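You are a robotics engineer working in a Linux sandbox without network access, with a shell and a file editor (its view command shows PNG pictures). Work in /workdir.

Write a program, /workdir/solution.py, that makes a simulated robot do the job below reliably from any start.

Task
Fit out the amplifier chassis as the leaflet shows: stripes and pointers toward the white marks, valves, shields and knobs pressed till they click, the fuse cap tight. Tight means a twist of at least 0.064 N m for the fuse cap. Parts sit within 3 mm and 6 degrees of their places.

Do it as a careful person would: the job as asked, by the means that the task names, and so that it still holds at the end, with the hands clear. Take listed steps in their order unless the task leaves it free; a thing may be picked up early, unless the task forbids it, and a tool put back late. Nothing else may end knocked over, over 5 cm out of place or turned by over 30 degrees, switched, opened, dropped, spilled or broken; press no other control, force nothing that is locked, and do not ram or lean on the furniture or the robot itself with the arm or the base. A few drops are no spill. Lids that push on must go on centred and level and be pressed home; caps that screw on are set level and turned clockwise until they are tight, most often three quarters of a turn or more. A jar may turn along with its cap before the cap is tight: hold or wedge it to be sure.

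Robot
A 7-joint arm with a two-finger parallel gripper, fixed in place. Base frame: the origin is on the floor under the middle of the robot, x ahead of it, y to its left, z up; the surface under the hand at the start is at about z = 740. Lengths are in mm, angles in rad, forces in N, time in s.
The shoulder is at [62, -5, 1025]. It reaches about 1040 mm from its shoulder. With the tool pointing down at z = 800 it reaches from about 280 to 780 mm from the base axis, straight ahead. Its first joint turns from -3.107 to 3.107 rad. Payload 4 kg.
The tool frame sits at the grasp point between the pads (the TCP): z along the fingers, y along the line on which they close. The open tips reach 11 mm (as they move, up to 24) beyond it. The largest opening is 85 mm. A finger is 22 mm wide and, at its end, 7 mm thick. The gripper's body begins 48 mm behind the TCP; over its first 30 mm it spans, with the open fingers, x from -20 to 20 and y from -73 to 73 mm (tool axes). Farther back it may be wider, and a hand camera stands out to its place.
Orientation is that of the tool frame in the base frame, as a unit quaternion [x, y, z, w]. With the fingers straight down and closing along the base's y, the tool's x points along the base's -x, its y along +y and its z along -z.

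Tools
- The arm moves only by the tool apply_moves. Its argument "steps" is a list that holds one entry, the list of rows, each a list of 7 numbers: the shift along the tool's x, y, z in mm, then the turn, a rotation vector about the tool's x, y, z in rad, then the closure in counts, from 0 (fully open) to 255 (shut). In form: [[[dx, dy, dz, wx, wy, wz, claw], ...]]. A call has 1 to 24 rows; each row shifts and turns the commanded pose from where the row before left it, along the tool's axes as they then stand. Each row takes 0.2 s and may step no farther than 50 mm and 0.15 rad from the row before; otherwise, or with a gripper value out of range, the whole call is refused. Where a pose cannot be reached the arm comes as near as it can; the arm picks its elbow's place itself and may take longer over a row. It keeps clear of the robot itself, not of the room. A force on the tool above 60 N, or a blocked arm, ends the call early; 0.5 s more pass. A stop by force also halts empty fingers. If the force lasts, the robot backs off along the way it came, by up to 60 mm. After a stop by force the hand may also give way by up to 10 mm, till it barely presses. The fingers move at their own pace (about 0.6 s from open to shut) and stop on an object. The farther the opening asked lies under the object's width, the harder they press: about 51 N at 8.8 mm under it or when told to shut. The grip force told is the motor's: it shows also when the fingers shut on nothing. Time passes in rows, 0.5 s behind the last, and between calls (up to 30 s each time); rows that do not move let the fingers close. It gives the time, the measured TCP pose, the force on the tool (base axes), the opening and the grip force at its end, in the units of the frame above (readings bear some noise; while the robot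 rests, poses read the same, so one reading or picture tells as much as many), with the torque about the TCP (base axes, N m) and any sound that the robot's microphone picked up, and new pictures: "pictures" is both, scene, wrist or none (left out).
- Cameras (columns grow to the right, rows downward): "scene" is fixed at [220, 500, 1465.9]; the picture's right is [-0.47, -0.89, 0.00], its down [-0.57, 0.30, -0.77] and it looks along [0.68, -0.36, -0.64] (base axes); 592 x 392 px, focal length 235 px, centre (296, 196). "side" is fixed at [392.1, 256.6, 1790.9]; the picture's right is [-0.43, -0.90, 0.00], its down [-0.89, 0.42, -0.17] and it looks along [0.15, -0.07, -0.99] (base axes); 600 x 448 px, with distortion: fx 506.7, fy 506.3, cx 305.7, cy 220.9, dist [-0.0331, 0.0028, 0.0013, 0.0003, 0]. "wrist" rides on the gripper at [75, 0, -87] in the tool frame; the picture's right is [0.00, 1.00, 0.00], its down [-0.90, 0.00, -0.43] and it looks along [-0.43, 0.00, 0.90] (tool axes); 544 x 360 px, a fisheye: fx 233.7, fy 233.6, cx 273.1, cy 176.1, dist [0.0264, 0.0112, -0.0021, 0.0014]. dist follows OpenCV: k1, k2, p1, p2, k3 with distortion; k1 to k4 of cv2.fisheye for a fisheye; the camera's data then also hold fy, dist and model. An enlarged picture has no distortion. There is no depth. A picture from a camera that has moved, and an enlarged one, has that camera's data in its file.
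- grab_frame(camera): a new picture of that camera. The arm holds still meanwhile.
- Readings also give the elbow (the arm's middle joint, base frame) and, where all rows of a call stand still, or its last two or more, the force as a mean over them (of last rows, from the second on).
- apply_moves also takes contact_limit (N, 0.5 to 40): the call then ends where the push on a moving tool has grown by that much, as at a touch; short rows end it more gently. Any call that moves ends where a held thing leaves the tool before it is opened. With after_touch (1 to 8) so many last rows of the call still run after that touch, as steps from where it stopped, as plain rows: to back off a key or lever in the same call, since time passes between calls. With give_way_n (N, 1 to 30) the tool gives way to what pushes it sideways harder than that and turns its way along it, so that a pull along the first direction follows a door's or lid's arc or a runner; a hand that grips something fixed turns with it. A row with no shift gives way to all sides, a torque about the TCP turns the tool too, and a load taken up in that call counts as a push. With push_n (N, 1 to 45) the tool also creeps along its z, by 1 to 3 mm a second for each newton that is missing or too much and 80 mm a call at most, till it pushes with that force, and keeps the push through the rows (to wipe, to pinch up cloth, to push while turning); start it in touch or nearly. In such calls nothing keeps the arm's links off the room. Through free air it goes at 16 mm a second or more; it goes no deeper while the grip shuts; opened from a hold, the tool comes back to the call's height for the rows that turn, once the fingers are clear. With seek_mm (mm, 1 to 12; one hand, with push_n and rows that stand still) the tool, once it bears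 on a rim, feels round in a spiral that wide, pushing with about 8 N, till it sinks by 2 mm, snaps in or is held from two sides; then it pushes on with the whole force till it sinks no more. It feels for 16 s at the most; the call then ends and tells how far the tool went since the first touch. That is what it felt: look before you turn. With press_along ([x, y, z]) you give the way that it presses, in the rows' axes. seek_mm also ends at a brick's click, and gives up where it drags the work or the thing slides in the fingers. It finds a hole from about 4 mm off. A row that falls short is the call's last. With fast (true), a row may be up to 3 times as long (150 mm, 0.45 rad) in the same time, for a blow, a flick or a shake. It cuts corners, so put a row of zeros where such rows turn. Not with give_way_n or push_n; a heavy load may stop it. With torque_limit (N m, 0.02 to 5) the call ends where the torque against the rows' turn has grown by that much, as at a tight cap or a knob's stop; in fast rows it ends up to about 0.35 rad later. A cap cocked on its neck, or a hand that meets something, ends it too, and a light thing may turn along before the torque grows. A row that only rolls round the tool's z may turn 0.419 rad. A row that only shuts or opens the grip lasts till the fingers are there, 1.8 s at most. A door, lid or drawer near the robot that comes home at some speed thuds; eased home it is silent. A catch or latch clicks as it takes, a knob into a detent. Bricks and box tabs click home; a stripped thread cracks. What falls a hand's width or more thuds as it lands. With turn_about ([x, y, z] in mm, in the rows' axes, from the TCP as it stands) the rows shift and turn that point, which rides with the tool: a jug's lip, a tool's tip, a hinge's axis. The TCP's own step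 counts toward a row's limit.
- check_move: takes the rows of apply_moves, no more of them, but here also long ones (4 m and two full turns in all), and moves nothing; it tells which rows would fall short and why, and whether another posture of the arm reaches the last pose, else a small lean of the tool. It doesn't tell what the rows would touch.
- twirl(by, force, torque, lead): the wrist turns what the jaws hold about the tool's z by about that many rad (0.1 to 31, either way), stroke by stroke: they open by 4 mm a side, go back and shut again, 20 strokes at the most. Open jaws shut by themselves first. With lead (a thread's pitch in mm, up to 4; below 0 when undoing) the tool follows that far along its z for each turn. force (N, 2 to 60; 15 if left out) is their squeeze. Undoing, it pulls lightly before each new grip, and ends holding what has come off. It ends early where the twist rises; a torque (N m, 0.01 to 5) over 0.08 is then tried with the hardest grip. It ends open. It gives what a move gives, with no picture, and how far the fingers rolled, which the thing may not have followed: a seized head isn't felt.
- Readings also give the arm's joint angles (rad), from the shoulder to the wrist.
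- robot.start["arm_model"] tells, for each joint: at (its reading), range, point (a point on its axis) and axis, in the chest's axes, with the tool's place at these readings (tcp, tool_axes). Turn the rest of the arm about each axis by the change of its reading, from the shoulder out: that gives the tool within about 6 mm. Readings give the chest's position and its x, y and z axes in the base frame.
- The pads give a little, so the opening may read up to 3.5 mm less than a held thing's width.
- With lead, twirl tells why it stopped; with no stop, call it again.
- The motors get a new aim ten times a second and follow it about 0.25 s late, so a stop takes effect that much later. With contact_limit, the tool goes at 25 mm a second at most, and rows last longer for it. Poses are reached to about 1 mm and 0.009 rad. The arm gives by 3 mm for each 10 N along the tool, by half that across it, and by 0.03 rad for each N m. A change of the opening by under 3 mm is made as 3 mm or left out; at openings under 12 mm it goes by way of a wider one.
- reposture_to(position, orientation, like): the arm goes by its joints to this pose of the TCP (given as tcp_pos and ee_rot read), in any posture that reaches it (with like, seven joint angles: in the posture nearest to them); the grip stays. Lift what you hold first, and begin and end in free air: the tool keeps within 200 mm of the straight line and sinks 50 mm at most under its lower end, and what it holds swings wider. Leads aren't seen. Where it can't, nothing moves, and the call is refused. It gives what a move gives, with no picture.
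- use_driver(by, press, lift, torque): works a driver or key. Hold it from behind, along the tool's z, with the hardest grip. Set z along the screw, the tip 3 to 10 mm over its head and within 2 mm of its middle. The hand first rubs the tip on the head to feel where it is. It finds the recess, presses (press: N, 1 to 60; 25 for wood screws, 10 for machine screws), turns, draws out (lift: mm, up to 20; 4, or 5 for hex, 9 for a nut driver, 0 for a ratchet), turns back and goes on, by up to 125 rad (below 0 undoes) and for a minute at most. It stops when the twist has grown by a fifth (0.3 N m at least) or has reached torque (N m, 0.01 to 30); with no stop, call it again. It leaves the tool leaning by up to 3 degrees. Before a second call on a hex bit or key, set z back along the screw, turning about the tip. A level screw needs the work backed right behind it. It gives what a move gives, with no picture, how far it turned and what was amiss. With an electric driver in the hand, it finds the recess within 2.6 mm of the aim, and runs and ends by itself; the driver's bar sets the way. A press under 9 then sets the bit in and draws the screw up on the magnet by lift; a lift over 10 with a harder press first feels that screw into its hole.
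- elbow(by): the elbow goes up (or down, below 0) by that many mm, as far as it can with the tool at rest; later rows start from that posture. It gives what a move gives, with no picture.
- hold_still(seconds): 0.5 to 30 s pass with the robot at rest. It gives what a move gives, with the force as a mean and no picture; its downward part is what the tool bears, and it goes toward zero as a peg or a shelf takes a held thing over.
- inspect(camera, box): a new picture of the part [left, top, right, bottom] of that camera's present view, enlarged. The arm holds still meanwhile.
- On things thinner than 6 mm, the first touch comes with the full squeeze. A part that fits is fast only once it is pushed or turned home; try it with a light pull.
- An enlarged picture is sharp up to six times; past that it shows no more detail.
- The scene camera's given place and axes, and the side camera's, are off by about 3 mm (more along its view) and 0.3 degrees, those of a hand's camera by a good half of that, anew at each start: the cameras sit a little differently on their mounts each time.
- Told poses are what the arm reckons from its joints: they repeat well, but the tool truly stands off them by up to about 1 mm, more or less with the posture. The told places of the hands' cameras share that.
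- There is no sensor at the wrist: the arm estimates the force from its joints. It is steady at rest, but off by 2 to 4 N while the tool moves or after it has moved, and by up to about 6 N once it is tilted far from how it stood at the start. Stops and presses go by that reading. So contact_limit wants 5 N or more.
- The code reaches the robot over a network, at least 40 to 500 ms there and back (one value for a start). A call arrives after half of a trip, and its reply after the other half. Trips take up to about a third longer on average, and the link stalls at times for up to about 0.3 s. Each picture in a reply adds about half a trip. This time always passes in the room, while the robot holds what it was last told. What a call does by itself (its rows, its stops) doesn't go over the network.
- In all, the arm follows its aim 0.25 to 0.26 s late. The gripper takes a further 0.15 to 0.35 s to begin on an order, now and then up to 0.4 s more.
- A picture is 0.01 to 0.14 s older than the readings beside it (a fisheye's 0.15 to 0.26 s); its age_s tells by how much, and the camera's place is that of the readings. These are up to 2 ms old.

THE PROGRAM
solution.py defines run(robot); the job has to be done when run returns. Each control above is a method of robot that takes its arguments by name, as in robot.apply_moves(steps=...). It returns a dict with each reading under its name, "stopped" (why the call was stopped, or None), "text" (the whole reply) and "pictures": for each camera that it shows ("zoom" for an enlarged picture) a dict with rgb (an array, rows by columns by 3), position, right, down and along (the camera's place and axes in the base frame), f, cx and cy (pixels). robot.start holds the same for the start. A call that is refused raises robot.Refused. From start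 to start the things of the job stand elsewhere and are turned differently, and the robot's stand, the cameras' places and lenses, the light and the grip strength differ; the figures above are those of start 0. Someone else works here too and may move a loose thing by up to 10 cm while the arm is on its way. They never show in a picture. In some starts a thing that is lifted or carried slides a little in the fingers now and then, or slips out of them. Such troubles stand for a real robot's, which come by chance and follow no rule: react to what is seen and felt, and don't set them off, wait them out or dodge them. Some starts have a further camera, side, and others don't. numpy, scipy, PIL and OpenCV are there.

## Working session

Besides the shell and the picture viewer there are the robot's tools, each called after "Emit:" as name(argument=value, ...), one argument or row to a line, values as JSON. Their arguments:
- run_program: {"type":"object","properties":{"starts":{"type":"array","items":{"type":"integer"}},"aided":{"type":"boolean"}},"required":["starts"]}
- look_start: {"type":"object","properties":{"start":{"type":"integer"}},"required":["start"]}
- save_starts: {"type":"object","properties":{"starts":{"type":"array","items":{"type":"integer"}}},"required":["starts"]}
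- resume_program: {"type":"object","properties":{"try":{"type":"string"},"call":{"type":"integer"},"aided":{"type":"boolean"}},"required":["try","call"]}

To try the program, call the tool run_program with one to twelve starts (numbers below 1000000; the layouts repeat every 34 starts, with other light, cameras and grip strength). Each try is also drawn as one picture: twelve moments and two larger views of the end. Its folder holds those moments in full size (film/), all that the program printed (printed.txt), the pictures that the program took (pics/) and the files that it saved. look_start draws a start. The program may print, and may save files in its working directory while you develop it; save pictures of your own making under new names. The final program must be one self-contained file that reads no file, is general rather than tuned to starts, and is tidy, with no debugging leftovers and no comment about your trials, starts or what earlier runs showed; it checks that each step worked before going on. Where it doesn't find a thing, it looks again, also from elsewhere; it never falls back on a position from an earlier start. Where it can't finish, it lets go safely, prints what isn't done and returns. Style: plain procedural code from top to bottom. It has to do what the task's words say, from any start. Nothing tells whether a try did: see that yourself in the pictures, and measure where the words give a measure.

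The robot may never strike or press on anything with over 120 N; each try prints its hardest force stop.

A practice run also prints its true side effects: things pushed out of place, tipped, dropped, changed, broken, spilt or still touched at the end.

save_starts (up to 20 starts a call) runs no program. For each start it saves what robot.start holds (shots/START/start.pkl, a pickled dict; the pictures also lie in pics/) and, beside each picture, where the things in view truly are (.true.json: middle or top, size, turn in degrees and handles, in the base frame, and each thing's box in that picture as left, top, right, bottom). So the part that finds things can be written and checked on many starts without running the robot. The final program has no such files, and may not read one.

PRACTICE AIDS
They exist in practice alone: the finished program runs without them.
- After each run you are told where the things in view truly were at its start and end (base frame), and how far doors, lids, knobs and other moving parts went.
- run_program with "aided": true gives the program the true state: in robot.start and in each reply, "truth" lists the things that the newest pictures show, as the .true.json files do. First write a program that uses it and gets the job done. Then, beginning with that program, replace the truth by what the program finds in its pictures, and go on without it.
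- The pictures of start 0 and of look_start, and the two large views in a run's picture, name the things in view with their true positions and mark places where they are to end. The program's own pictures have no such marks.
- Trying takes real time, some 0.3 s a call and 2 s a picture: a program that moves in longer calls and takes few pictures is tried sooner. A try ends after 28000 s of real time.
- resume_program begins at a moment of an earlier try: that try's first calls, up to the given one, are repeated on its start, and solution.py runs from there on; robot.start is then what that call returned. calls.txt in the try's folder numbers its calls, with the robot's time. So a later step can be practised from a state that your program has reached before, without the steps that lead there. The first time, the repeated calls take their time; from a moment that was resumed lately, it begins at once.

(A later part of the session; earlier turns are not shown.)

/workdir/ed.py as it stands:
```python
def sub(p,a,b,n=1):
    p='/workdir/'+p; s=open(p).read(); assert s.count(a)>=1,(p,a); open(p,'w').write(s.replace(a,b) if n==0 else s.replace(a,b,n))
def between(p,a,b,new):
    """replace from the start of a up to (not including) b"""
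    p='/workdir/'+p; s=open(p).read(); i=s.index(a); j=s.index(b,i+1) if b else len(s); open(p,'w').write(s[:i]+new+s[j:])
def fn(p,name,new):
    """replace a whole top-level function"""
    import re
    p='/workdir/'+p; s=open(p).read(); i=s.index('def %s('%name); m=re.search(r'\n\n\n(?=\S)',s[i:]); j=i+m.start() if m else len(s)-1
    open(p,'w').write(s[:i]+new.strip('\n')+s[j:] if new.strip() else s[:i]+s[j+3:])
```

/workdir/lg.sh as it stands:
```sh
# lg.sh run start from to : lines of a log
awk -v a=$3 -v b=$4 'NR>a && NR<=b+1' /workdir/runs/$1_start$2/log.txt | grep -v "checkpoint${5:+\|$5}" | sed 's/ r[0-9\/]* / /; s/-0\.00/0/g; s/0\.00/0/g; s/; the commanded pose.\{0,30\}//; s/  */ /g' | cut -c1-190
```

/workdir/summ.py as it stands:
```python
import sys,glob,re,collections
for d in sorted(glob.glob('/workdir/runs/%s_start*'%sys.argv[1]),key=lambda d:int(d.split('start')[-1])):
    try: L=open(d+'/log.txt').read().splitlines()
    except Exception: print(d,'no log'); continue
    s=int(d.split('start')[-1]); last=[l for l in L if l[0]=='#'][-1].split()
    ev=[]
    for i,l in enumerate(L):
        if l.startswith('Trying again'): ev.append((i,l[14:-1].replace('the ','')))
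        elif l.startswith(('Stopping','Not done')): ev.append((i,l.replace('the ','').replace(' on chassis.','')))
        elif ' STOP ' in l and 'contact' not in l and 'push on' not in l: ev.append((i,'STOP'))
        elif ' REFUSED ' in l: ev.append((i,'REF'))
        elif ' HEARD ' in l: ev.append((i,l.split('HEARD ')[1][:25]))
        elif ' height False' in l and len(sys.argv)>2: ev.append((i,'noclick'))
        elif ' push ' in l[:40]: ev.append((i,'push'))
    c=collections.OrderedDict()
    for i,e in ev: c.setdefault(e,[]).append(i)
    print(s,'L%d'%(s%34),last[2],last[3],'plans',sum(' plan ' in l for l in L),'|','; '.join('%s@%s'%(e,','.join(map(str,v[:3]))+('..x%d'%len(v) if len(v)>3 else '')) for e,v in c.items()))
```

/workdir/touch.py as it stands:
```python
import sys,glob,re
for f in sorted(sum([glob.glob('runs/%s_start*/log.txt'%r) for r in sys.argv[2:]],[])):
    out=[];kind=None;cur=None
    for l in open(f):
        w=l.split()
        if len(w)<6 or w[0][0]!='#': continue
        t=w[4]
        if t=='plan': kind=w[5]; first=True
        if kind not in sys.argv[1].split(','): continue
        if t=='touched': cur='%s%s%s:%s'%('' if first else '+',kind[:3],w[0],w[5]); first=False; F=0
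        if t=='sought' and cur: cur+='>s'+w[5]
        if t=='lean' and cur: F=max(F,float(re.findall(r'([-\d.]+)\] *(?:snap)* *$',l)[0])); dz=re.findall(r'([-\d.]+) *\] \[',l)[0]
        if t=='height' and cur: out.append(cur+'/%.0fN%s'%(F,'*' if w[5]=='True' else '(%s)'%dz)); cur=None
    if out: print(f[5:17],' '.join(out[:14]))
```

Emit:
run_program(
  starts=[171,172,175,176,179,181,183,184],
)

```text
start 171: the program ran to its end; ended at 2094 s after 1005 calls; force stops 0; side effects: none; picture: runs/022_start171/film.png
truly, at the start (base frame, mm): amplifier chassis middle [551.0, 190.0, 789.0], turned 139.0 degrees; power valve middle [653.0, 348.0, 755.0], turned 178.0 degrees; power valve middle [678.0, 508.0, 793.0], turned -90.0 degrees; rectifier valve middle [678.0, 442.0, 800.0], turned -90.0 degrees; preamp valve middle [610.0, 508.0, 783.0], turned -90.0 degrees; valve shield middle [750.0, 6.0, 753.0], turned 51.0 degrees; preamp valve middle [542.0, 508.0, 783.0], turned -90.0 degrees; valve shield middle [676.0, -142.0, 761.0], turned -91.0 degrees; preamp valve middle [532.0, 373.0, 751.0], turned -93.0 degrees; valve shield middle [667.0, -72.0, 761.0], turned 66.0 degrees; pointer knob middle [523.0, -118.0, 758.0], turned 103.0 degrees; pointer knob middle [602.0, -165.0, 753.0], turned -78.0 degrees; fuse cap middle [463.0, -49.0, 749.0], turned 90.0 degrees; shield board middle [610.0, -85.0, 749.0], turned -90.0 degrees
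truly, at the end (base frame, mm): amplifier chassis middle [551.0, 190.0, 789.0], turned 139.0 degrees; power valve middle [526.0, 157.0, 831.0], turned 139.0 degrees; power valve middle [572.0, 118.0, 831.0], turned 139.0 degrees; rectifier valve middle [478.0, 199.0, 838.0], turned 139.0 degrees; preamp valve middle [635.0, 164.0, 818.0], turned 60.0 degrees; valve shield middle [634.0, 164.0, 819.0], turned -54.0 degrees; preamp valve middle [677.0, 128.0, 818.0], turned 56.0 degrees; valve shield middle [592.0, 201.0, 819.0], turned 131.0 degrees; preamp valve middle [592.0, 201.0, 818.0], turned -100.0 degrees; valve shield middle [677.0, 128.0, 819.0], turned -131.0 degrees; pointer knob middle [508.0, 278.0, 798.0], turned 139.0 degrees; pointer knob middle [549.0, 243.0, 798.0], turned 139.0 degrees; fuse cap middle [466.0, 310.0, 813.0], turned -142.0 degrees; valve rack middle [610.0, 475.0, 750.0], turned -90.0 degrees; amplifier leaflet middle [850.0, 231.0, 873.0], turned -90.0 degrees; shield board middle [610.0, -85.0, 749.0], turned -90.0 degrees
open:  t2094

start 172: the program ran to its end; ended at 1652 s after 858 calls; force stops 0; side effects: none; picture: runs/022_start172/film.png
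truly, at the start (base frame, mm): amplifier chassis middle [499.0, -435.0, 789.0], turned -135.0 degrees; cartridge fuse middle [267.0, -553.0, 764.0], turned -135.0 degrees; power valve middle [673.0, -260.0, 793.0], turned -135.0 degrees; power valve middle [768.0, -261.0, 793.0], turned -135.0 degrees; rectifier valve middle [721.0, -308.0, 800.0], turned -135.0 degrees; preamp valve middle [720.0, -213.0, 783.0], turned -135.0 degrees; valve shield middle [354.0, -591.0, 761.0], turned 45.0 degrees; preamp valve middle [672.0, -165.0, 783.0], turned -135.0 degrees; valve shield middle [295.0, -578.0, 761.0], turned 39.0 degrees; preamp valve middle [602.0, -283.0, 750.0], turned -135.0 degrees; valve shield middle [66.0, -554.0, 754.0], turned -1.0 degrees; pointer knob middle [296.0, -493.0, 748.0], turned 39.0 degrees; pointer knob middle [185.0, -609.0, 758.0], turned -58.0 degrees; fuse cap middle [354.0, -762.0, 749.0], turned -137.0 degrees
truly, at the end (base frame, mm): amplifier chassis middle [499.0, -435.0, 789.0], turned -135.0 degrees; cartridge fuse middle [373.0, -511.0, 802.0], turned 87.0 degrees; power valve middle [572.0, -420.0, 831.0], turned -135.0 degrees; power valve middle [530.0, -463.0, 831.0], turned -135.0 degrees; rectifier valve middle [485.0, -508.0, 839.0], turned -135.0 degrees; preamp valve middle [530.0, -353.0, 818.0], turned 109.0 degrees; valve shield middle [570.0, -314.0, 819.0], turned 121.0 degrees; preamp valve middle [570.0, -314.0, 818.0], turned 116.0 degrees; valve shield middle [530.0, -354.0, 819.0], turned 117.0 degrees; preamp valve middle [491.0, -393.0, 818.0], turned -16.0 degrees; valve shield middle [491.0, -393.0, 819.0], turned 17.0 degrees; pointer knob middle [446.0, -433.0, 798.0], turned -135.0 degrees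; pointer knob middle [408.0, -471.0, 798.0], turned -135.0 degrees; fuse cap middle [373.0, -511.0, 813.0], turned -117.0 degrees; shield board middle [301.0, -633.0, 749.0], turned -135.0 degrees; amplifier leaflet middle [762.0, -520.0, 873.0], turned -139.0 degrees
open:  t1652

start 175: the program ran to its end; ended at 2120 s after 1030 calls; force stops 0; side effects: none; picture: runs/022_start175/film.png
truly, at the start (base frame, mm): amplifier chassis middle [702.0, 37.0, 789.0], turned 168.0 degrees; power valve middle [654.0, -135.0, 755.0], turned -66.0 degrees; power valve middle [572.0, -258.0, 793.0], turned 90.0 degrees; rectifier valve middle [572.0, -192.0, 800.0], turned 90.0 degrees; preamp valve middle [580.0, -122.0, 750.0], turned 45.0 degrees; valve shield middle [677.0, 314.0, 761.0], turned 53.0 degrees; preamp valve middle [708.0, -258.0, 783.0], turned 90.0 degrees; valve shield middle [449.0, 322.0, 754.0], turned 10.0 degrees; preamp valve middle [708.0, -192.0, 783.0], turned 90.0 degrees; valve shield middle [613.0, 368.0, 780.0], turned 90.0 degrees; pointer knob middle [675.0, 391.0, 758.0], turned 47.0 degrees; pointer knob middle [507.0, 282.0, 748.0], turned -115.0 degrees; fuse cap middle [719.0, 426.0, 749.0], turned 96.0 degrees; amplifier leaflet middle [391.0, 6.0, 873.0], turned 93.0 degrees; shield board middle [640.0, 335.0, 749.0], turned 90.0 degrees
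truly, at the end (base frame, mm): amplifier chassis middle [702.0, 37.0, 789.0], turned 168.0 degrees; power valve middle [695.0, -4.0, 831.0], turned 168.0 degrees; power valve middle [754.0, -17.0, 831.0], turned 168.0 degrees; rectifier valve middle [633.0, 9.0, 839.0], turned 168.0 degrees; preamp valve middle [842.0, 43.0, 818.0], turned 108.0 degrees; valve shield middle [842.0, 43.0, 819.0], turned 174.0 degrees; preamp valve middle [787.0, 55.0, 818.0], turned -117.0 degrees; valve shield middle [732.0, 66.0, 819.0], turned -155.0 degrees; preamp valve middle [732.0, 66.0, 818.0], turned -86.0 degrees; valve shield middle [787.0, 55.0, 819.0], turned -87.0 degrees; pointer knob middle [674.0, 82.0, 798.0], turned 170.0 degrees; pointer knob middle [622.0, 94.0, 798.0], turned 168.0 degrees; fuse cap middle [569.0, 101.0, 813.0], turned 7.0 degrees; amplifier leaflet middle [391.0, 6.0, 873.0], turned 93.0 degrees; shield board middle [640.0, 335.0, 749.0], turned 90.0 degrees; valve rack middle [640.0, -225.0, 750.0], turned 90.0 degrees
open:  t2119

start 176: the program ran to its end; ended at 3156 s after 1219 calls; force stops 0; side effects: none; picture: runs/022_start176/film.png
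truly, at the start (base frame, mm): amplifier chassis middle [557.0, 187.0, 789.0], turned 128.0 degrees; power valve middle [610.0, 442.0, 793.0], turned -90.0 degrees; power valve middle [678.0, 508.0, 793.0], turned -90.0 degrees; rectifier valve middle [678.0, 442.0, 800.0], turned -90.0 degrees; preamp valve middle [610.0, 508.0, 783.0], turned -90.0 degrees; valve shield middle [726.0, -240.0, 754.0], turned 100.0 degrees; preamp valve middle [542.0, 508.0, 783.0], turned -90.0 degrees; valve shield middle [484.0, -70.0, 759.0], turned -180.0 degrees; preamp valve middle [542.0, 442.0, 783.0], turned -90.0 degrees; valve shield middle [707.0, -103.0, 761.0], turned -99.0 degrees; pointer knob middle [640.0, -183.0, 748.0], turned -71.0 degrees; pointer knob middle [600.0, -94.0, 758.0], turned 81.0 degrees; fuse cap middle [589.0, -35.0, 757.0], turned 29.0 degrees; shield board middle [610.0, -85.0, 749.0], turned -90.0 degrees
truly, at the end (base frame, mm): amplifier chassis middle [557.0, 187.0, 789.0], turned 128.0 degrees; power valve middle [563.0, 111.0, 831.0], turned 128.0 degrees; power valve middle [526.0, 159.0, 831.0], turned 128.0 degrees; rectifier valve middle [486.0, 208.0, 839.0], turned 128.0 degrees; preamp valve middle [599.0, 189.0, 818.0], turned 34.0 degrees; valve shield middle [634.0, 146.0, 819.0], turned -113.0 degrees; preamp valve middle [634.0, 145.0, 818.0], turned 38.0 degrees; valve shield middle [600.0, 190.0, 819.0], turned 140.0 degrees; preamp valve middle [669.0, 101.0, 818.0], turned 113.0 degrees; valve shield middle [669.0, 102.0, 819.0], turned -81.0 degrees; pointer knob middle [652.0, -164.0, 748.0], turned -66.0 degrees; pointer knob middle [532.0, 281.0, 798.0], turned 131.0 degrees; fuse cap middle [496.0, 321.0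, 813.0], turned -103.0 degrees; shield board middle [611.0, -84.0, 749.0], turned -89.0 degrees
open: knob t3156

start 179: the program ran to its end; ended at 1381 s after 753 calls; force stops 1, the hardest at 60 N; side effects: none; picture: runs/022_start179/film.png
truly, at the start (base frame, mm): amplifier chassis middle [610.0, 195.0, 789.0], turned -90.0 degrees; power valve middle [617.0, 385.0, 756.0], turned -100.0 degrees; power valve middle [678.0, 508.0, 793.0], turned -90.0 degrees; rectifier valve middle [678.0, 442.0, 800.0], turned -90.0 degrees; preamp valve middle [610.0, 508.0, 783.0], turned -90.0 degrees; valve shield middle [729.0, -70.0, 760.0], turned 0.0 degrees; preamp valve middle [542.0, 508.0, 783.0], turned -90.0 degrees; valve shield middle [621.0, -22.0, 761.0], turned 99.0 degrees; preamp valve middle [542.0, 442.0, 783.0], turned -90.0 degrees; valve shield middle [596.0, -296.0, 754.0], turned 74.0 degrees; pointer knob middle [587.0, -109.0, 758.0], turned 111.0 degrees; pointer knob middle [572.0, -36.0, 758.0], turned -176.0 degrees; fuse cap middle [530.0, 2.0, 749.0], turned -6.0 degrees
truly, at the end (base frame, mm): amplifier chassis middle [610.0, 195.0, 789.0], turned -90.0 degrees; power valve middle [652.0, 197.0, 831.0], turned -90.0 degrees; power valve middle [651.0, 258.0, 831.0], turned -90.0 degrees; rectifier valve middle [651.0, 134.0, 838.0], turned -90.0 degrees; preamp valve middle [575.0, 219.0, 818.0], turned 168.0 degrees; valve shield middle [575.0, 331.0, 819.0], turned -103.0 degrees; preamp valve middle [575.0, 275.0, 818.0], turned 177.0 degrees; valve shield middle [575.0, 275.0, 819.0], turned 177.0 degrees; preamp valve middle [575.0, 331.0, 818.0], turned -89.0 degrees; valve shield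 middle [575.0, 219.0, 819.0], turned -18.0 degrees; pointer knob middle [572.0, 159.0, 798.0], turned -90.0 degrees; pointer knob middle [571.0, 105.0, 798.0], turned -89.0 degrees; fuse cap middle [575.0, 52.0, 813.0], turned -54.0 degrees; shield board middle [610.0, -85.0, 749.0], turned -90.0 degrees; amplifier leaflet middle [848.0, 261.0, 873.0], turned -85.0 degrees; valve rack middle [610.0, 475.0, 750.0], turned -90.0 degrees
open:  t1380

start 181: the program ran to its end; ended at 1311 s after 693 calls; force stops 0; side effects: none; picture: runs/022_start181/film.png
truly, at the start (base frame, mm): amplifier chassis middle [578.0, 176.0, 789.0], turned -93.0 degrees; cartridge fuse middle [530.0, -52.0, 764.0], turned -90.0 degrees; power valve middle [537.0, 371.0, 755.0], turned -106.0 degrees; power valve middle [678.0, 508.0, 793.0], turned -90.0 degrees; rectifier valve middle [678.0, 442.0, 800.0], turned -90.0 degrees; preamp valve middle [658.0, 353.0, 750.0], turned 87.0 degrees; valve shield middle [701.0, -39.0, 761.0], turned 92.0 degrees; preamp valve middle [542.0, 508.0, 783.0], turned -90.0 degrees; valve shield middle [737.0, -255.0, 754.0], turned -53.0 degrees; preamp valve middle [600.0, 377.0, 750.0], turned 15.0 degrees; valve shield middle [591.0, -57.0, 761.0], turned 111.0 degrees; pointer knob middle [594.0, -111.0, 758.0], turned 83.0 degrees; pointer knob middle [505.0, -81.0, 758.0], turned -102.0 degrees; fuse cap middle [674.0, -91.0, 757.0], turned 52.0 degrees; shield board middle [610.0, -85.0, 749.0], turned -90.0 degrees
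truly, at the end (base frame, mm): amplifier chassis middle [578.0, 176.0, 789.0], turned -93.0 degrees; cartridge fuse middle [536.0, 35.0, 802.0], turned -108.0 degrees; power valve middle [620.0, 176.0, 831.0], turned -93.0 degrees; power valve middle [622.0, 237.0, 831.0], turned -93.0 degrees; rectifier valve middle [617.0, 113.0, 838.0], turned -93.0 degrees; preamp valve middle [544.0, 201.0, 818.0], turned -175.0 degrees; valve shield middle [547.0, 257.0, 819.0], turned 161.0 degrees; preamp valve middle [547.0, 258.0, 818.0], turned 175.0 degrees; valve shield middle [550.0, 313.0, 819.0], turned 41.0 degrees; preamp valve middle [550.0, 313.0, 818.0], turned 176.0 degrees; valve shield middle [544.0, 202.0, 819.0], turned 168.0 degrees; pointer knob middle [538.0, 142.0, 798.0], turned -93.0 degrees; pointer knob middle [535.0, 88.0, 798.0], turned -93.0 degrees; fuse cap middle [536.0, 35.0, 813.0], turned 94.0 degrees; shield board middle [610.0, -86.0, 749.0], turned -90.0 degrees; amplifier leaflet middle [868.0, 246.0, 873.0], turned -92.0 degrees
open:  t1312

start 183: the program ran to its end; ended at 1701 s after 740 calls; force stops 0; side effects: none; picture: runs/022_start183/film.png
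truly, at the start (base frame, mm): amplifier chassis middle [548.0, 189.0, 789.0], turned -9.0 degrees; cartridge fuse middle [530.0, -52.0, 764.0], turned -90.0 degrees; power valve middle [610.0, 442.0, 793.0], turned -90.0 degrees; power valve middle [678.0, 508.0, 793.0], turned -90.0 degrees; rectifier valve middle [678.0, 442.0, 800.0], turned -90.0 degrees; preamp valve middle [610.0, 346.0, 751.0], turned 90.0 degrees; valve shield middle [636.0, -110.0, 761.0], turned -82.0 degrees; preamp valve middle [542.0, 508.0, 783.0], turned -90.0 degrees; valve shield middle [703.0, -77.0, 761.0], turned 65.0 degrees; preamp valve middle [542.0, 442.0, 783.0], turned -90.0 degrees; valve shield middle [389.0, -136.0, 754.0], turned -167.0 degrees; pointer knob middle [604.0, 8.0, 748.0], turned -93.0 degrees; pointer knob middle [647.0, -22.0, 758.0], turned 151.0 degrees; fuse cap middle [571.0, -60.0, 757.0], turned 68.0 degrees; shield board middle [610.0, -85.0, 749.0], turned -90.0 degrees; amplifier leaflet middle [860.0, 326.0, 873.0], turned -88.0 degrees
truly, at the end (base frame, mm): amplifier chassis middle [548.0, 189.0, 789.0], turned -10.0 degrees; cartridge fuse middle [684.0, 131.0, 802.0], turned -111.0 degrees; power valve middle [493.0, 241.0, 831.0], turned -10.0 degrees; power valve middle [553.0, 230.0, 831.0], turned -10.0 degrees; rectifier valve middle [616.0, 220.0, 839.0], turned -10.0 degrees; preamp valve middle [519.0, 158.0, 818.0], turned 167.0 degrees; valve shield middle [408.0, 177.0, 819.0], turned -7.0 degrees; preamp valve middle [463.0, 167.0, 818.0], turned -40.0 degrees; valve shield middle [464.0, 167.0, 819.0], turned -100.0 degrees; preamp valve middle [408.0, 177.0, 817.0], turned -9.0 degrees; valve shield middle [519.0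, 158.0, 819.0], turned 8.0 degrees; pointer knob middle [577.0, 145.0, 798.0], turned -10.0 degrees; pointer knob middle [631.0, 136.0, 798.0], turned -9.0 degrees; fuse cap middle [684.0, 130.0, 813.0], turned 146.0 degrees; shield board middle [610.0, -85.0, 749.0], turned -90.0 degrees; amplifier leaflet middle [860.0, 326.0, 873.0], turned -88.0 degrees
open:  t1701

start 184: the program ran to its end; ended at 1760 s after 867 calls; force stops 0; side effects: none; picture: runs/022_start184/film.png
truly, at the start (base frame, mm): amplifier chassis middle [600.0, -14.0, 789.0], turned -90.0 degrees; power valve middle [610.0, 242.0, 793.0], turned -90.0 degrees; power valve middle [678.0, 308.0, 793.0], turned -90.0 degrees; rectifier valve middle [678.0, 242.0, 800.0], turned -90.0 degrees; preamp valve middle [610.0, 308.0, 783.0], turned -90.0 degrees; valve shield middle [668.0, -338.0, 761.0], turned -110.0 degrees; preamp valve middle [542.0, 308.0, 783.0], turned -90.0 degrees; valve shield middle [726.0, -347.0, 758.0], turned 0.0 degrees; preamp valve middle [565.0, 170.0, 750.0], turned -92.0 degrees; valve shield middle [580.0, -292.0, 761.0], turned -98.0 degrees; pointer knob middle [587.0, -239.0, 758.0], turned 165.0 degrees; pointer knob middle [461.0, -321.0, 748.0], turned 162.0 degrees; fuse cap middle [466.0, -259.0, 749.0], turned -96.0 degrees; valve rack middle [610.0, 275.0, 750.0], turned -90.0 degrees; shield board middle [605.0, -292.0, 749.0], turned -94.0 degrees; amplifier leaflet middle [862.0, 22.0, 873.0], turned -94.0 degrees
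truly, at the end (base frame, mm): amplifier chassis middle [600.0, -14.0, 789.0], turned -90.0 degrees; power valve middle [642.0, -12.0, 831.0], turned -90.0 degrees; power valve middle [641.0, 49.0, 831.0], turned -90.0 degrees; rectifier valve middle [642.0, -75.0, 838.0], turned -90.0 degrees; preamp valve middle [565.0, 122.0, 818.0], turned -89.0 degrees; valve shield middle [565.0, 9.0, 819.0], turned 44.0 degrees; preamp valve middle [565.0, 66.0, 818.0], turned -158.0 degrees; valve shield middle [565.0, 65.0, 819.0], turned 106.0 degrees; preamp valve middle [566.0, 10.0, 818.0], turned 151.0 degrees; valve shield middle [564.0, 121.0, 819.0], turned -74.0 degrees; pointer knob middle [562.0, -105.0, 798.0], turned -90.0 degrees; pointer knob middle [562.0, -51.0, 798.0], turned -90.0 degrees; fuse cap middle [566.0, -158.0, 813.0], turned -112.0 degrees; shield board middle [605.0, -291.0, 749.0], turned -94.0 degrees; amplifier leaflet middle [862.0, 22.0, 873.0], turned -94.0 degrees; valve rack middle [610.0, 275.0, 750.0], turned -90.0 degrees
open:  t1760
```

```bash
cd /workdir; export OMP_NUM_THREADS=1 OPENBLAS_NUM_THREADS=1; cp -r src src_bak_022
python3 summ.py 022 x; for f in runs/022_*/log.txt; do grep checkpoint $f | tail -1 | awk '{printf "%s %s  ",$4,$NF}'; done; echo; grep -h "calibrated\|fingers 0" runs/022_*/log.txt | cut -d' ' -f5- | sed 's/<[^>]*>//' | tr -s ' ' | paste - - | cut -c1-150
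```

```text
171 L1 t2093 r2035/267 plans 25 | no free way for arm@99,129,132..x4; REF@104,118; noclick@181,230,254..x8; knob is no longer where it was@282; knob does not sit right@321; push@337,344,351
172 L2 t1651 r1617/208 plans 20 | REF@93,94,148..x11; preamp is no longer where it was@127; noclick@174,187,241..x4; STOP@209; shield slipped out of fingers@210; push@286
175 L5 t2118 r1973/255 plans 24 | noclick@76,89,204..x5; rectifier does not sit right@92; power is no longer where it was@117; push@159,371; rectifier has shifted too far in fingers@172; REF@179,195,218..x6; STOP@321; thud@322; cap slipped out of fingers@323
176 L6 t3102 r2606/401 plans 46 | noclick@85,278,298..x6; STOP@118; rectifier slipped out of fingers@119; REF@137,138,139..x7; shield has shifted too far in fingers@261; knob has shifted too far in fingers@334; fingers did not close on knob as planned@359; no free way for arm@366,369,372..x26; Not done: knob at (36, -35)@442
179 L9 t1380 r1426/153 plans 17 | push@71; REF@82,83; noclick@164,175,233..x4; STOP@173; fingers did not close on knob as planned@268
181 L11 t1311 r1272/121 plans 16 | REF@102,153,156..x4; push@124; noclick@201,215; knob is no longer where it was@228
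183 L13 t1700 r1566/154 plans 17 | REF@49,79,107..x11; noclick@134,177,221..x4; preamp does not sit right@137
184 L14 t1760 r1728/250 plans 24 | noclick@148,225,247..x4; shield is no longer where it was@173; REF@182,183,184..x7; hand met something on its way to knob@283,289,295..x5; STOP@312; knob slipped out of fingers@313
r2035/267 443  r1617/208 433  r1973/255 507  r2598/393 431  r1426/153 439  r1272/121 435  r1566/154 434  r1728/250 439  
fingers 0.61 [-0.03 -0. 0.07]	calibrated 8 [-1.78 -0.07 -0.51] [-0.16 0.2 0.07] [-0.62 0.39 0. ]
fingers 0.62 [ 0.12 -0.01 -0.11]	calibrated 8 [ 0.18 -1.36 3.77] [-0.14 0.03 0.17] [-0.05 0.43 -0.02]
fingers 0.58 [0.06 0.02 0.01]	calibrated 8 [-0.88 0.29 1.65] [-0.15 -0.01 -0.06] [0.16 0.33 0.11]
fingers 0.32 [ 0. -0.12 -0.14]	calibrated 8 [ 1.46 -1.75 -3.1 ] [-0. -0.09 0.01] [ 1.42 -1.52 -1.16]
fingers 0.63 [ 0.07 0.06 -0.15]	calibrated 8 [ 1.11 -0.47 -2.01] [-0.26 -0.1 0.01] [-0.39 0.31 0.3 ]
fingers 0.66 [ 0.02 -0.01 0.09]	calibrated 8 [ 0.61 -0.43 2.71] [0.01 0.03 0.05] [-0.23 0.19 0.11]
fingers 0.57 [-0. -0.04 -0.03]	calibrated 8 [-0.7 0.6 2.4] [0.03 0.02 0. ] [0.29 0.24 0.2 ]
fingers 0.63 [ 0.07 -0.05 -0.22]	calibrated 8 [-0.39 -0.07 -1.19] [-0.08 0.07 0.21] [-0.54 0.67 0.16]
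```

```bash
cd /workdir; python3 touch.py power,rectifier 022; echo;  python3 touch.py preamp 022; echo; python3 touch.py shield 022; echo; python3 touch.py knob,fuse,cap 022
```

```text
022_start171 rec#51:10.12/16N* pow#65:11.49/22N* pow#90:10.06/18N*
022_start172 rec#52:11.03/17N* pow#66:6.39/21N* pow#80:9.91/20N*
022_start175 +rec#67:8.19/27N(-8.6) +rec#81:4.36/31N(-0.1) pow#106:6.57/19N* pow#152:6.12/17N* rec#184:8.69/19N*
022_start176 +pow#80:13.88/13N(-0.29) +pow#90:10.00/33N* pow#107:9.12/20N* +rec#170:11.78/18N*
022_start179 rec#50:6.80/18N* pow#64:6.97/20N* pow#98:9.58/24N*
022_start181 rec#51:9.70/14N* pow#65:7.57/21N* pow#90:9.71/25N*
022_start183 rec#54:10.30/21N* pow#69:6.68/13N* pow#84:6.52/17N*
022_start184 rec#54:9.83/22N* pow#69:6.93/14N* pow#83:8.56/17N*

022_start171 pre#108:5.64/15N* pre#122:6.03/14N* pre#143:7.64/10N*
022_start172 pre#98:6.46/11N* pre#110:6.08/11N* pre#138:10.94/13N*
022_start175 pre#199:5.98/20N(-0.3) +pre#208:5.87>s3.19/14N* pre#223:5.42/16N* pre#236:5.43/15N*
022_start176 pre#185:10.25/12N* pre#197:6.79/15N* pre#210:8.55/12N*
022_start179 pre#115:6.96/18N* pre#129:6.44/13N* pre#141:7.11/14N*
022_start181 pre#106:6.30/15N* pre#118:6.52/14N* pre#144:7.19/16N*
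022_start183 pre#98:5.27/15N* pre#114:6.51/11N* pre#126:-1.55/33N(-2.7) pre#157:5.31/10N*
022_start184 pre#97:4.40/13N* pre#109:7.47/11N* pre#130:7.21/13N*

022_start171 shi#156:0.90/26N* shi#176:8.11/20N(-0.1) +shi#185:8.09>s1.67/27N* shi#207:7.28/31N*
022_start172 shi#152:0.48/36N* shi#166:0.38/31N(-8.3) +shi#178:6.95>s-0.04/28N(-9.1) shi#223:0.95/33N*
022_start175 shi#252:0.24/27N* shi#265:6.02/29N* shi#289:0.95/19N*
022_start176 shi#227:7.20/24N* shi#240:2.11/28N* shi#273:8.39/20N(-0.09) +shi#282:1.71/30N*
022_start179 shi#156:0.11/27N(-6.79) +shi#168:7.25>s-0.67/24N(-1.8) shi#193:0.67/34N* shi#215:1.20/28N*
022_start181 shi#161:1.17/24N* shi#174:0.71/28N* shi#186:0.74/26N*
022_start183 shi#170:0.61/25N(-7.1) shi#195:0.58/26N* shi#207:-0.02/16N*
022_start184 shi#143:7.65/20N(-0.8) +shi#152:7.67>s1.47/32N* shi#188:0.81/20N* shi#211:1.37/15N*

022_start171 fus#224:21.60/3N(-21.6) cap#250:3.62/17N(-0.29) +cap#258:3.48/16N(-0.19) +cap#266:3.56>s0.35/0N(-0.19) kno#295:12.83/22N(-2.51) +kno#305:5.61/51N(-0.81) kno#329:12.39/21N* kno#378:13.10/21N(-0.3) +kno#387:12.76>s2.28/40N*
022_start172 fus#239:0.18/0N(-2.51) cap#264:0.55/0N(-2.51) kno#281:2.24/19N* kno#316:2.48/16N*
022_start175 fus#302:-0.48/0N(-1.2) cap#349:0.42/0N(-1.2) kno#366:2.41/19N* kno#398:2.85/20N*
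022_start176 fus#296:0.86/0N(-1.5) cap#310:4.27/14N(-0.01) +cap#318:1.41/0N(-0.01) kno#343:-2.84/0N(-4.7)
022_start179 fus#231:0.81/0N(-4.7) cap#253:0.59/0N(-4.7) kno#281:2.73/24N* kno#294:2.37/29N*
022_start181 fus#199:1.06/0N(-1.7) cap#213:0.22/0N(-1.7) kno#241:2.72/21N* kno#253:3.36/33N*
022_start183 fus#219:0.14/0N(-2.8) cap#233:0.24/0N(-2.8) kno#252:1.36/19N* kno#278:3.11/20N*
022_start184 fus#223:0.97/0N(-1.4) cap#245:0.49/0N(-1.4) kno#262:12.67/22N(-0.19) +kno#271:12.74>s2.14/29N* kno#325:3.24/16N*
```

```bash
cd /workdir; sh lg.sh 022 176 352 372 'stripe\|lean\|still\|poised' | cut -c1-190; echo; sh lg.sh 022 179 154 180 'stripe\|still\|chassis' | cut -c1-190; echo;  sh lg.sh 022 171 218 232 'still\|chassis' | cut -c1-170
```

```text
#355 c890 t1660 plan knob -0.35 0,486 <21.2 -3.4 22.6 z(-0.97 0 -0.26) yaw180.0> None
#357 c900 t1682 gripped knob 0 30.50
#358 c910 t1706 examine knob 0.05 <642.2 -182.5 757.1 z(-0.33 0.06 -0.94) yaw-69.0>
Trying again: the fingers did not close on the knob as planned.
#361 c921 t1731 refit board 0.71 <-0.8 1.7 0.1 z(0 0 1.00) yaw1.0>
#362 c921 t1731 sweep chassis [ 637. -184. 737.] 120 <556.8 186.1 784.3 z(0 0 1.00) yaw128.3>
#363 c921 t1731 candidate knob 0.38 [ 648.88 -165.69 747.46]
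#364 c928 t1754 examine knob 0.51 <645.2 -156.4 749.5 z(0.40 -0.89 -0.21) yaw-71.0>
#365 c928 t1754 plan knob -1.51 0,486 <21.2 -3.4 22.6 z(-0.97 0 -0.26) yaw180.0> None
Trying again: no free way for the arm.
#368 c943 t1824 plan knob -1.86 0,486 <21.2 -3.4 22.6 z(-0.97 0 -0.26) yaw180.0> None
Trying again: no free way for the arm.
#371 c954 t1878 plan knob -3.56 0,486 <21.2 -3.4 22.6 z(-0.97 0 -0.26) yaw180.0> None
Trying again: no free way for the arm.

#155 c410 t749 poised [-0.52 -0.36 16.98]
#156 c411 t751 touched 0.11 [ 0.04 -0.03]
#157 c412 t752 lean 12 [ 0.1 0. -0.2] [-2.7, -0.3, 10.6] 
#158 c413 t754 lean 20 [-0. 0.1 -0.39] [-3.2, -1.3, 16.6] 
#159 c414 t755 lean 28 [ 0.4 0.4 -0.69] [-2.8, -0.9, 20.6] 
#160 c415 t756 lean 36 [ 0.5 0.8 -2.39] [-3.8, -1.2, 23.9] 
#161 c416 t757 lean 36 [ 0.5 0.9 -3.29] [-2.9, -2.1, 25.2] 
#162 c417 t758 lean 44 [ 0.5 1.3 -6.79] [-4.0, -0.6, 27.1] 
#163 c419 t759 grip shield [0.08 0.36 0.33] 1 64.38 <-0.3 -1.2 5.3 z(0.02 0.07 1.00) yaw-0.0> <576.8 221.5 785.5 z(-0.04 -0.07 1.00) yaw164.9>
#164 c419 t759 height False <-2.6 1.1 -0.9 z(0.07 -0.04 1.00) yaw-104.9>
#165 c421 t761 grip shield [0.46 0.54 0.53] 1 80.58 <1.2 4.5 -0.0 z(-0.07 -0.27 0.96) yaw-0.6> <573.2 217.4 872.0 z(0.11 0.18 0.98) yaw164.7>
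#167 c426 t768 poised [-0.49 0.51 18.65]
#168 c427 t770 touched 7.25 [-0.61 1.02]
#169 c428 t777 sought -0.67 stopped in row 1: it sank and bears again, or is held from two sides
#170 c431 t780 lean 12 [ 0.1 0.1 -0.7] [-0.4, 0.8, 11.2] 
#171 c432 t782 lean 20 [ 0.4 0.4 -1.2] [-1.1, 0.2, 16.5] 
#172 c433 t783 lean 28 [ 0.5 0.2 -1.8] [-1.9, -2.1, 24.3] 
#173 c434 t783 STOP apply_moves stopped in row 3: the force on the tool passed its limit at 60 N (the readings are from af [567.4 204.6 811. ] [0. 1.2 1.5] [-0.51 0.99 -0.87 1.99 1.79 0.03 2
#174 c435 t784 grip shield [0.35 0.45 0.44] 1 81.47 <-0.2 -0.2 2.4 z(0 0 1.00) yaw-0.0> <575.8 219.7 786.1 z(0 -0.01 1.00) yaw165.4>
#175 c435 t784 height False <-1.0 0.9 -0.1 z(0.01 -0.01 1.00) yaw-104.6>
#177 c446 t804 examine shield 0.43 <576.1 218.5 786.2 z(-0.01 0 1.00) yaw13.8>
#178 c446 t804 ends 0.49 [0.86 0.84 0.87 0. 0. 0. ] [ 0.8 0.62 0.8 -0. -0. -0. ]
#179 c446 t804 sits <0.5 0.5 -0.1 z(0 -0.01 1.00) yaw103.8>
#180 c452 t815 lean 12 [-0.3 -0.19 -0.2 ] [-0.2, 0.9, 7.7] 

#218 c547 t1111 plan fuse 1.19 1,35 <-0.2 0.9 50.6 z(0.07 -0.25 -0.97) yaw105.0> 143,-35
#220 c559 t1134 gripped fuse 6.50 6.30
#221 c565 t1152 grip fuse [0.22 0.2 0.2 ] 0 42.50 <0.7 -0.7 0.7 z(0 0 1.00) yaw0.0> <467.5 313.6 838.5 z(0 -0.01 1.00) yaw139.1>
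#223 c570 t1157 poised [ 0.66 0.64 22.11]
#224 c571 t1158 touched 21.60 [-0.22 -0.01]
#225 c572 t1159 lean 12 [-1.6 -0.9 -5.6] [1.6, -0.2, 2.8] 
#226 c573 t1160 lean 12 [ -1.6 -0.8 -10.8] [0.7, -0.5, 2.0] 
#227 c574 t1162 lean 12 [ -1.6 -1.4 -16.2] [1.9, 1.2, 2.7] 
#228 c575 t1163 lean 12 [ -1.8 -0.8 -21.6] [0.8, -0.5, 3.2] 
#229 c577 t1164 grip fuse [0.13 0.22 0.26] 0 42.72 <0.2 -0.2 0.3 z(0 0 1.00) yaw0.0> <466.4 310.5 788.4 z(0 0 1.00) yaw138.9>
#230 c577 t1164 height False <0.1 1.2 -0.1 z(0 0 1.00) yaw0.0>
#232 c588 t1182 examine fuse 0.42 <466.5 310.9 785.2 z(0 0.02 1.00) yaw139.2>
```

```bash
cd /workdir; ls; wc -l src/*.py dev.py; cat x2.py; cat mk.sh
```

```text
__pycache__
body.py
calib1.py
calib2.py
col.py
dev.py
ds.py
e2.py
e3.py
e_lib.py
ed.py
exp1.py
gather.py
lg.sh
lib0.py
mk.sh
nsheet.py
off.py
p1.py
p2.py
pics
rect.py
runs
shape.py
shape2.py
sheet.py
shots
solution.py
src
src_bak_017
src_bak_019
src_bak_020
src_bak_022
start0
summ.py
t1.py
t10.py
t11.py
t12.py
t13.py
t14.py
t15.py
t16.py
t17.py
t18.py
t2.py
t20.py
t21.py
t22.py
t23.py
t24.py
t25.py
t26.py
t3.py
t4.py
t5.py
t6.py
t7.py
t8.py
t9.py
tmp
touch.py
x1.py
x2.py
x_cal.py
    79 src/a_head.py
   114 src/b_shapes.py
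   178 src/b_views.py
   125 src/c_arm.py
   192 src/d_moves.py
    73 src/e_camera.py
   243 src/f_fit.py
   462 src/g_find.py
   249 src/h_plan.py
   392 src/i_work.py
    57 dev.py
  2164 total
CAP=3300; REAL=4500
cat src/*.py dev.py > solution.py
[ -n "$1" ] && echo "RESUME='$1'" >> solution.py
[ -n "$2" ] && cat $2 >> solution.py
python3 -m py_compile solution.py
```

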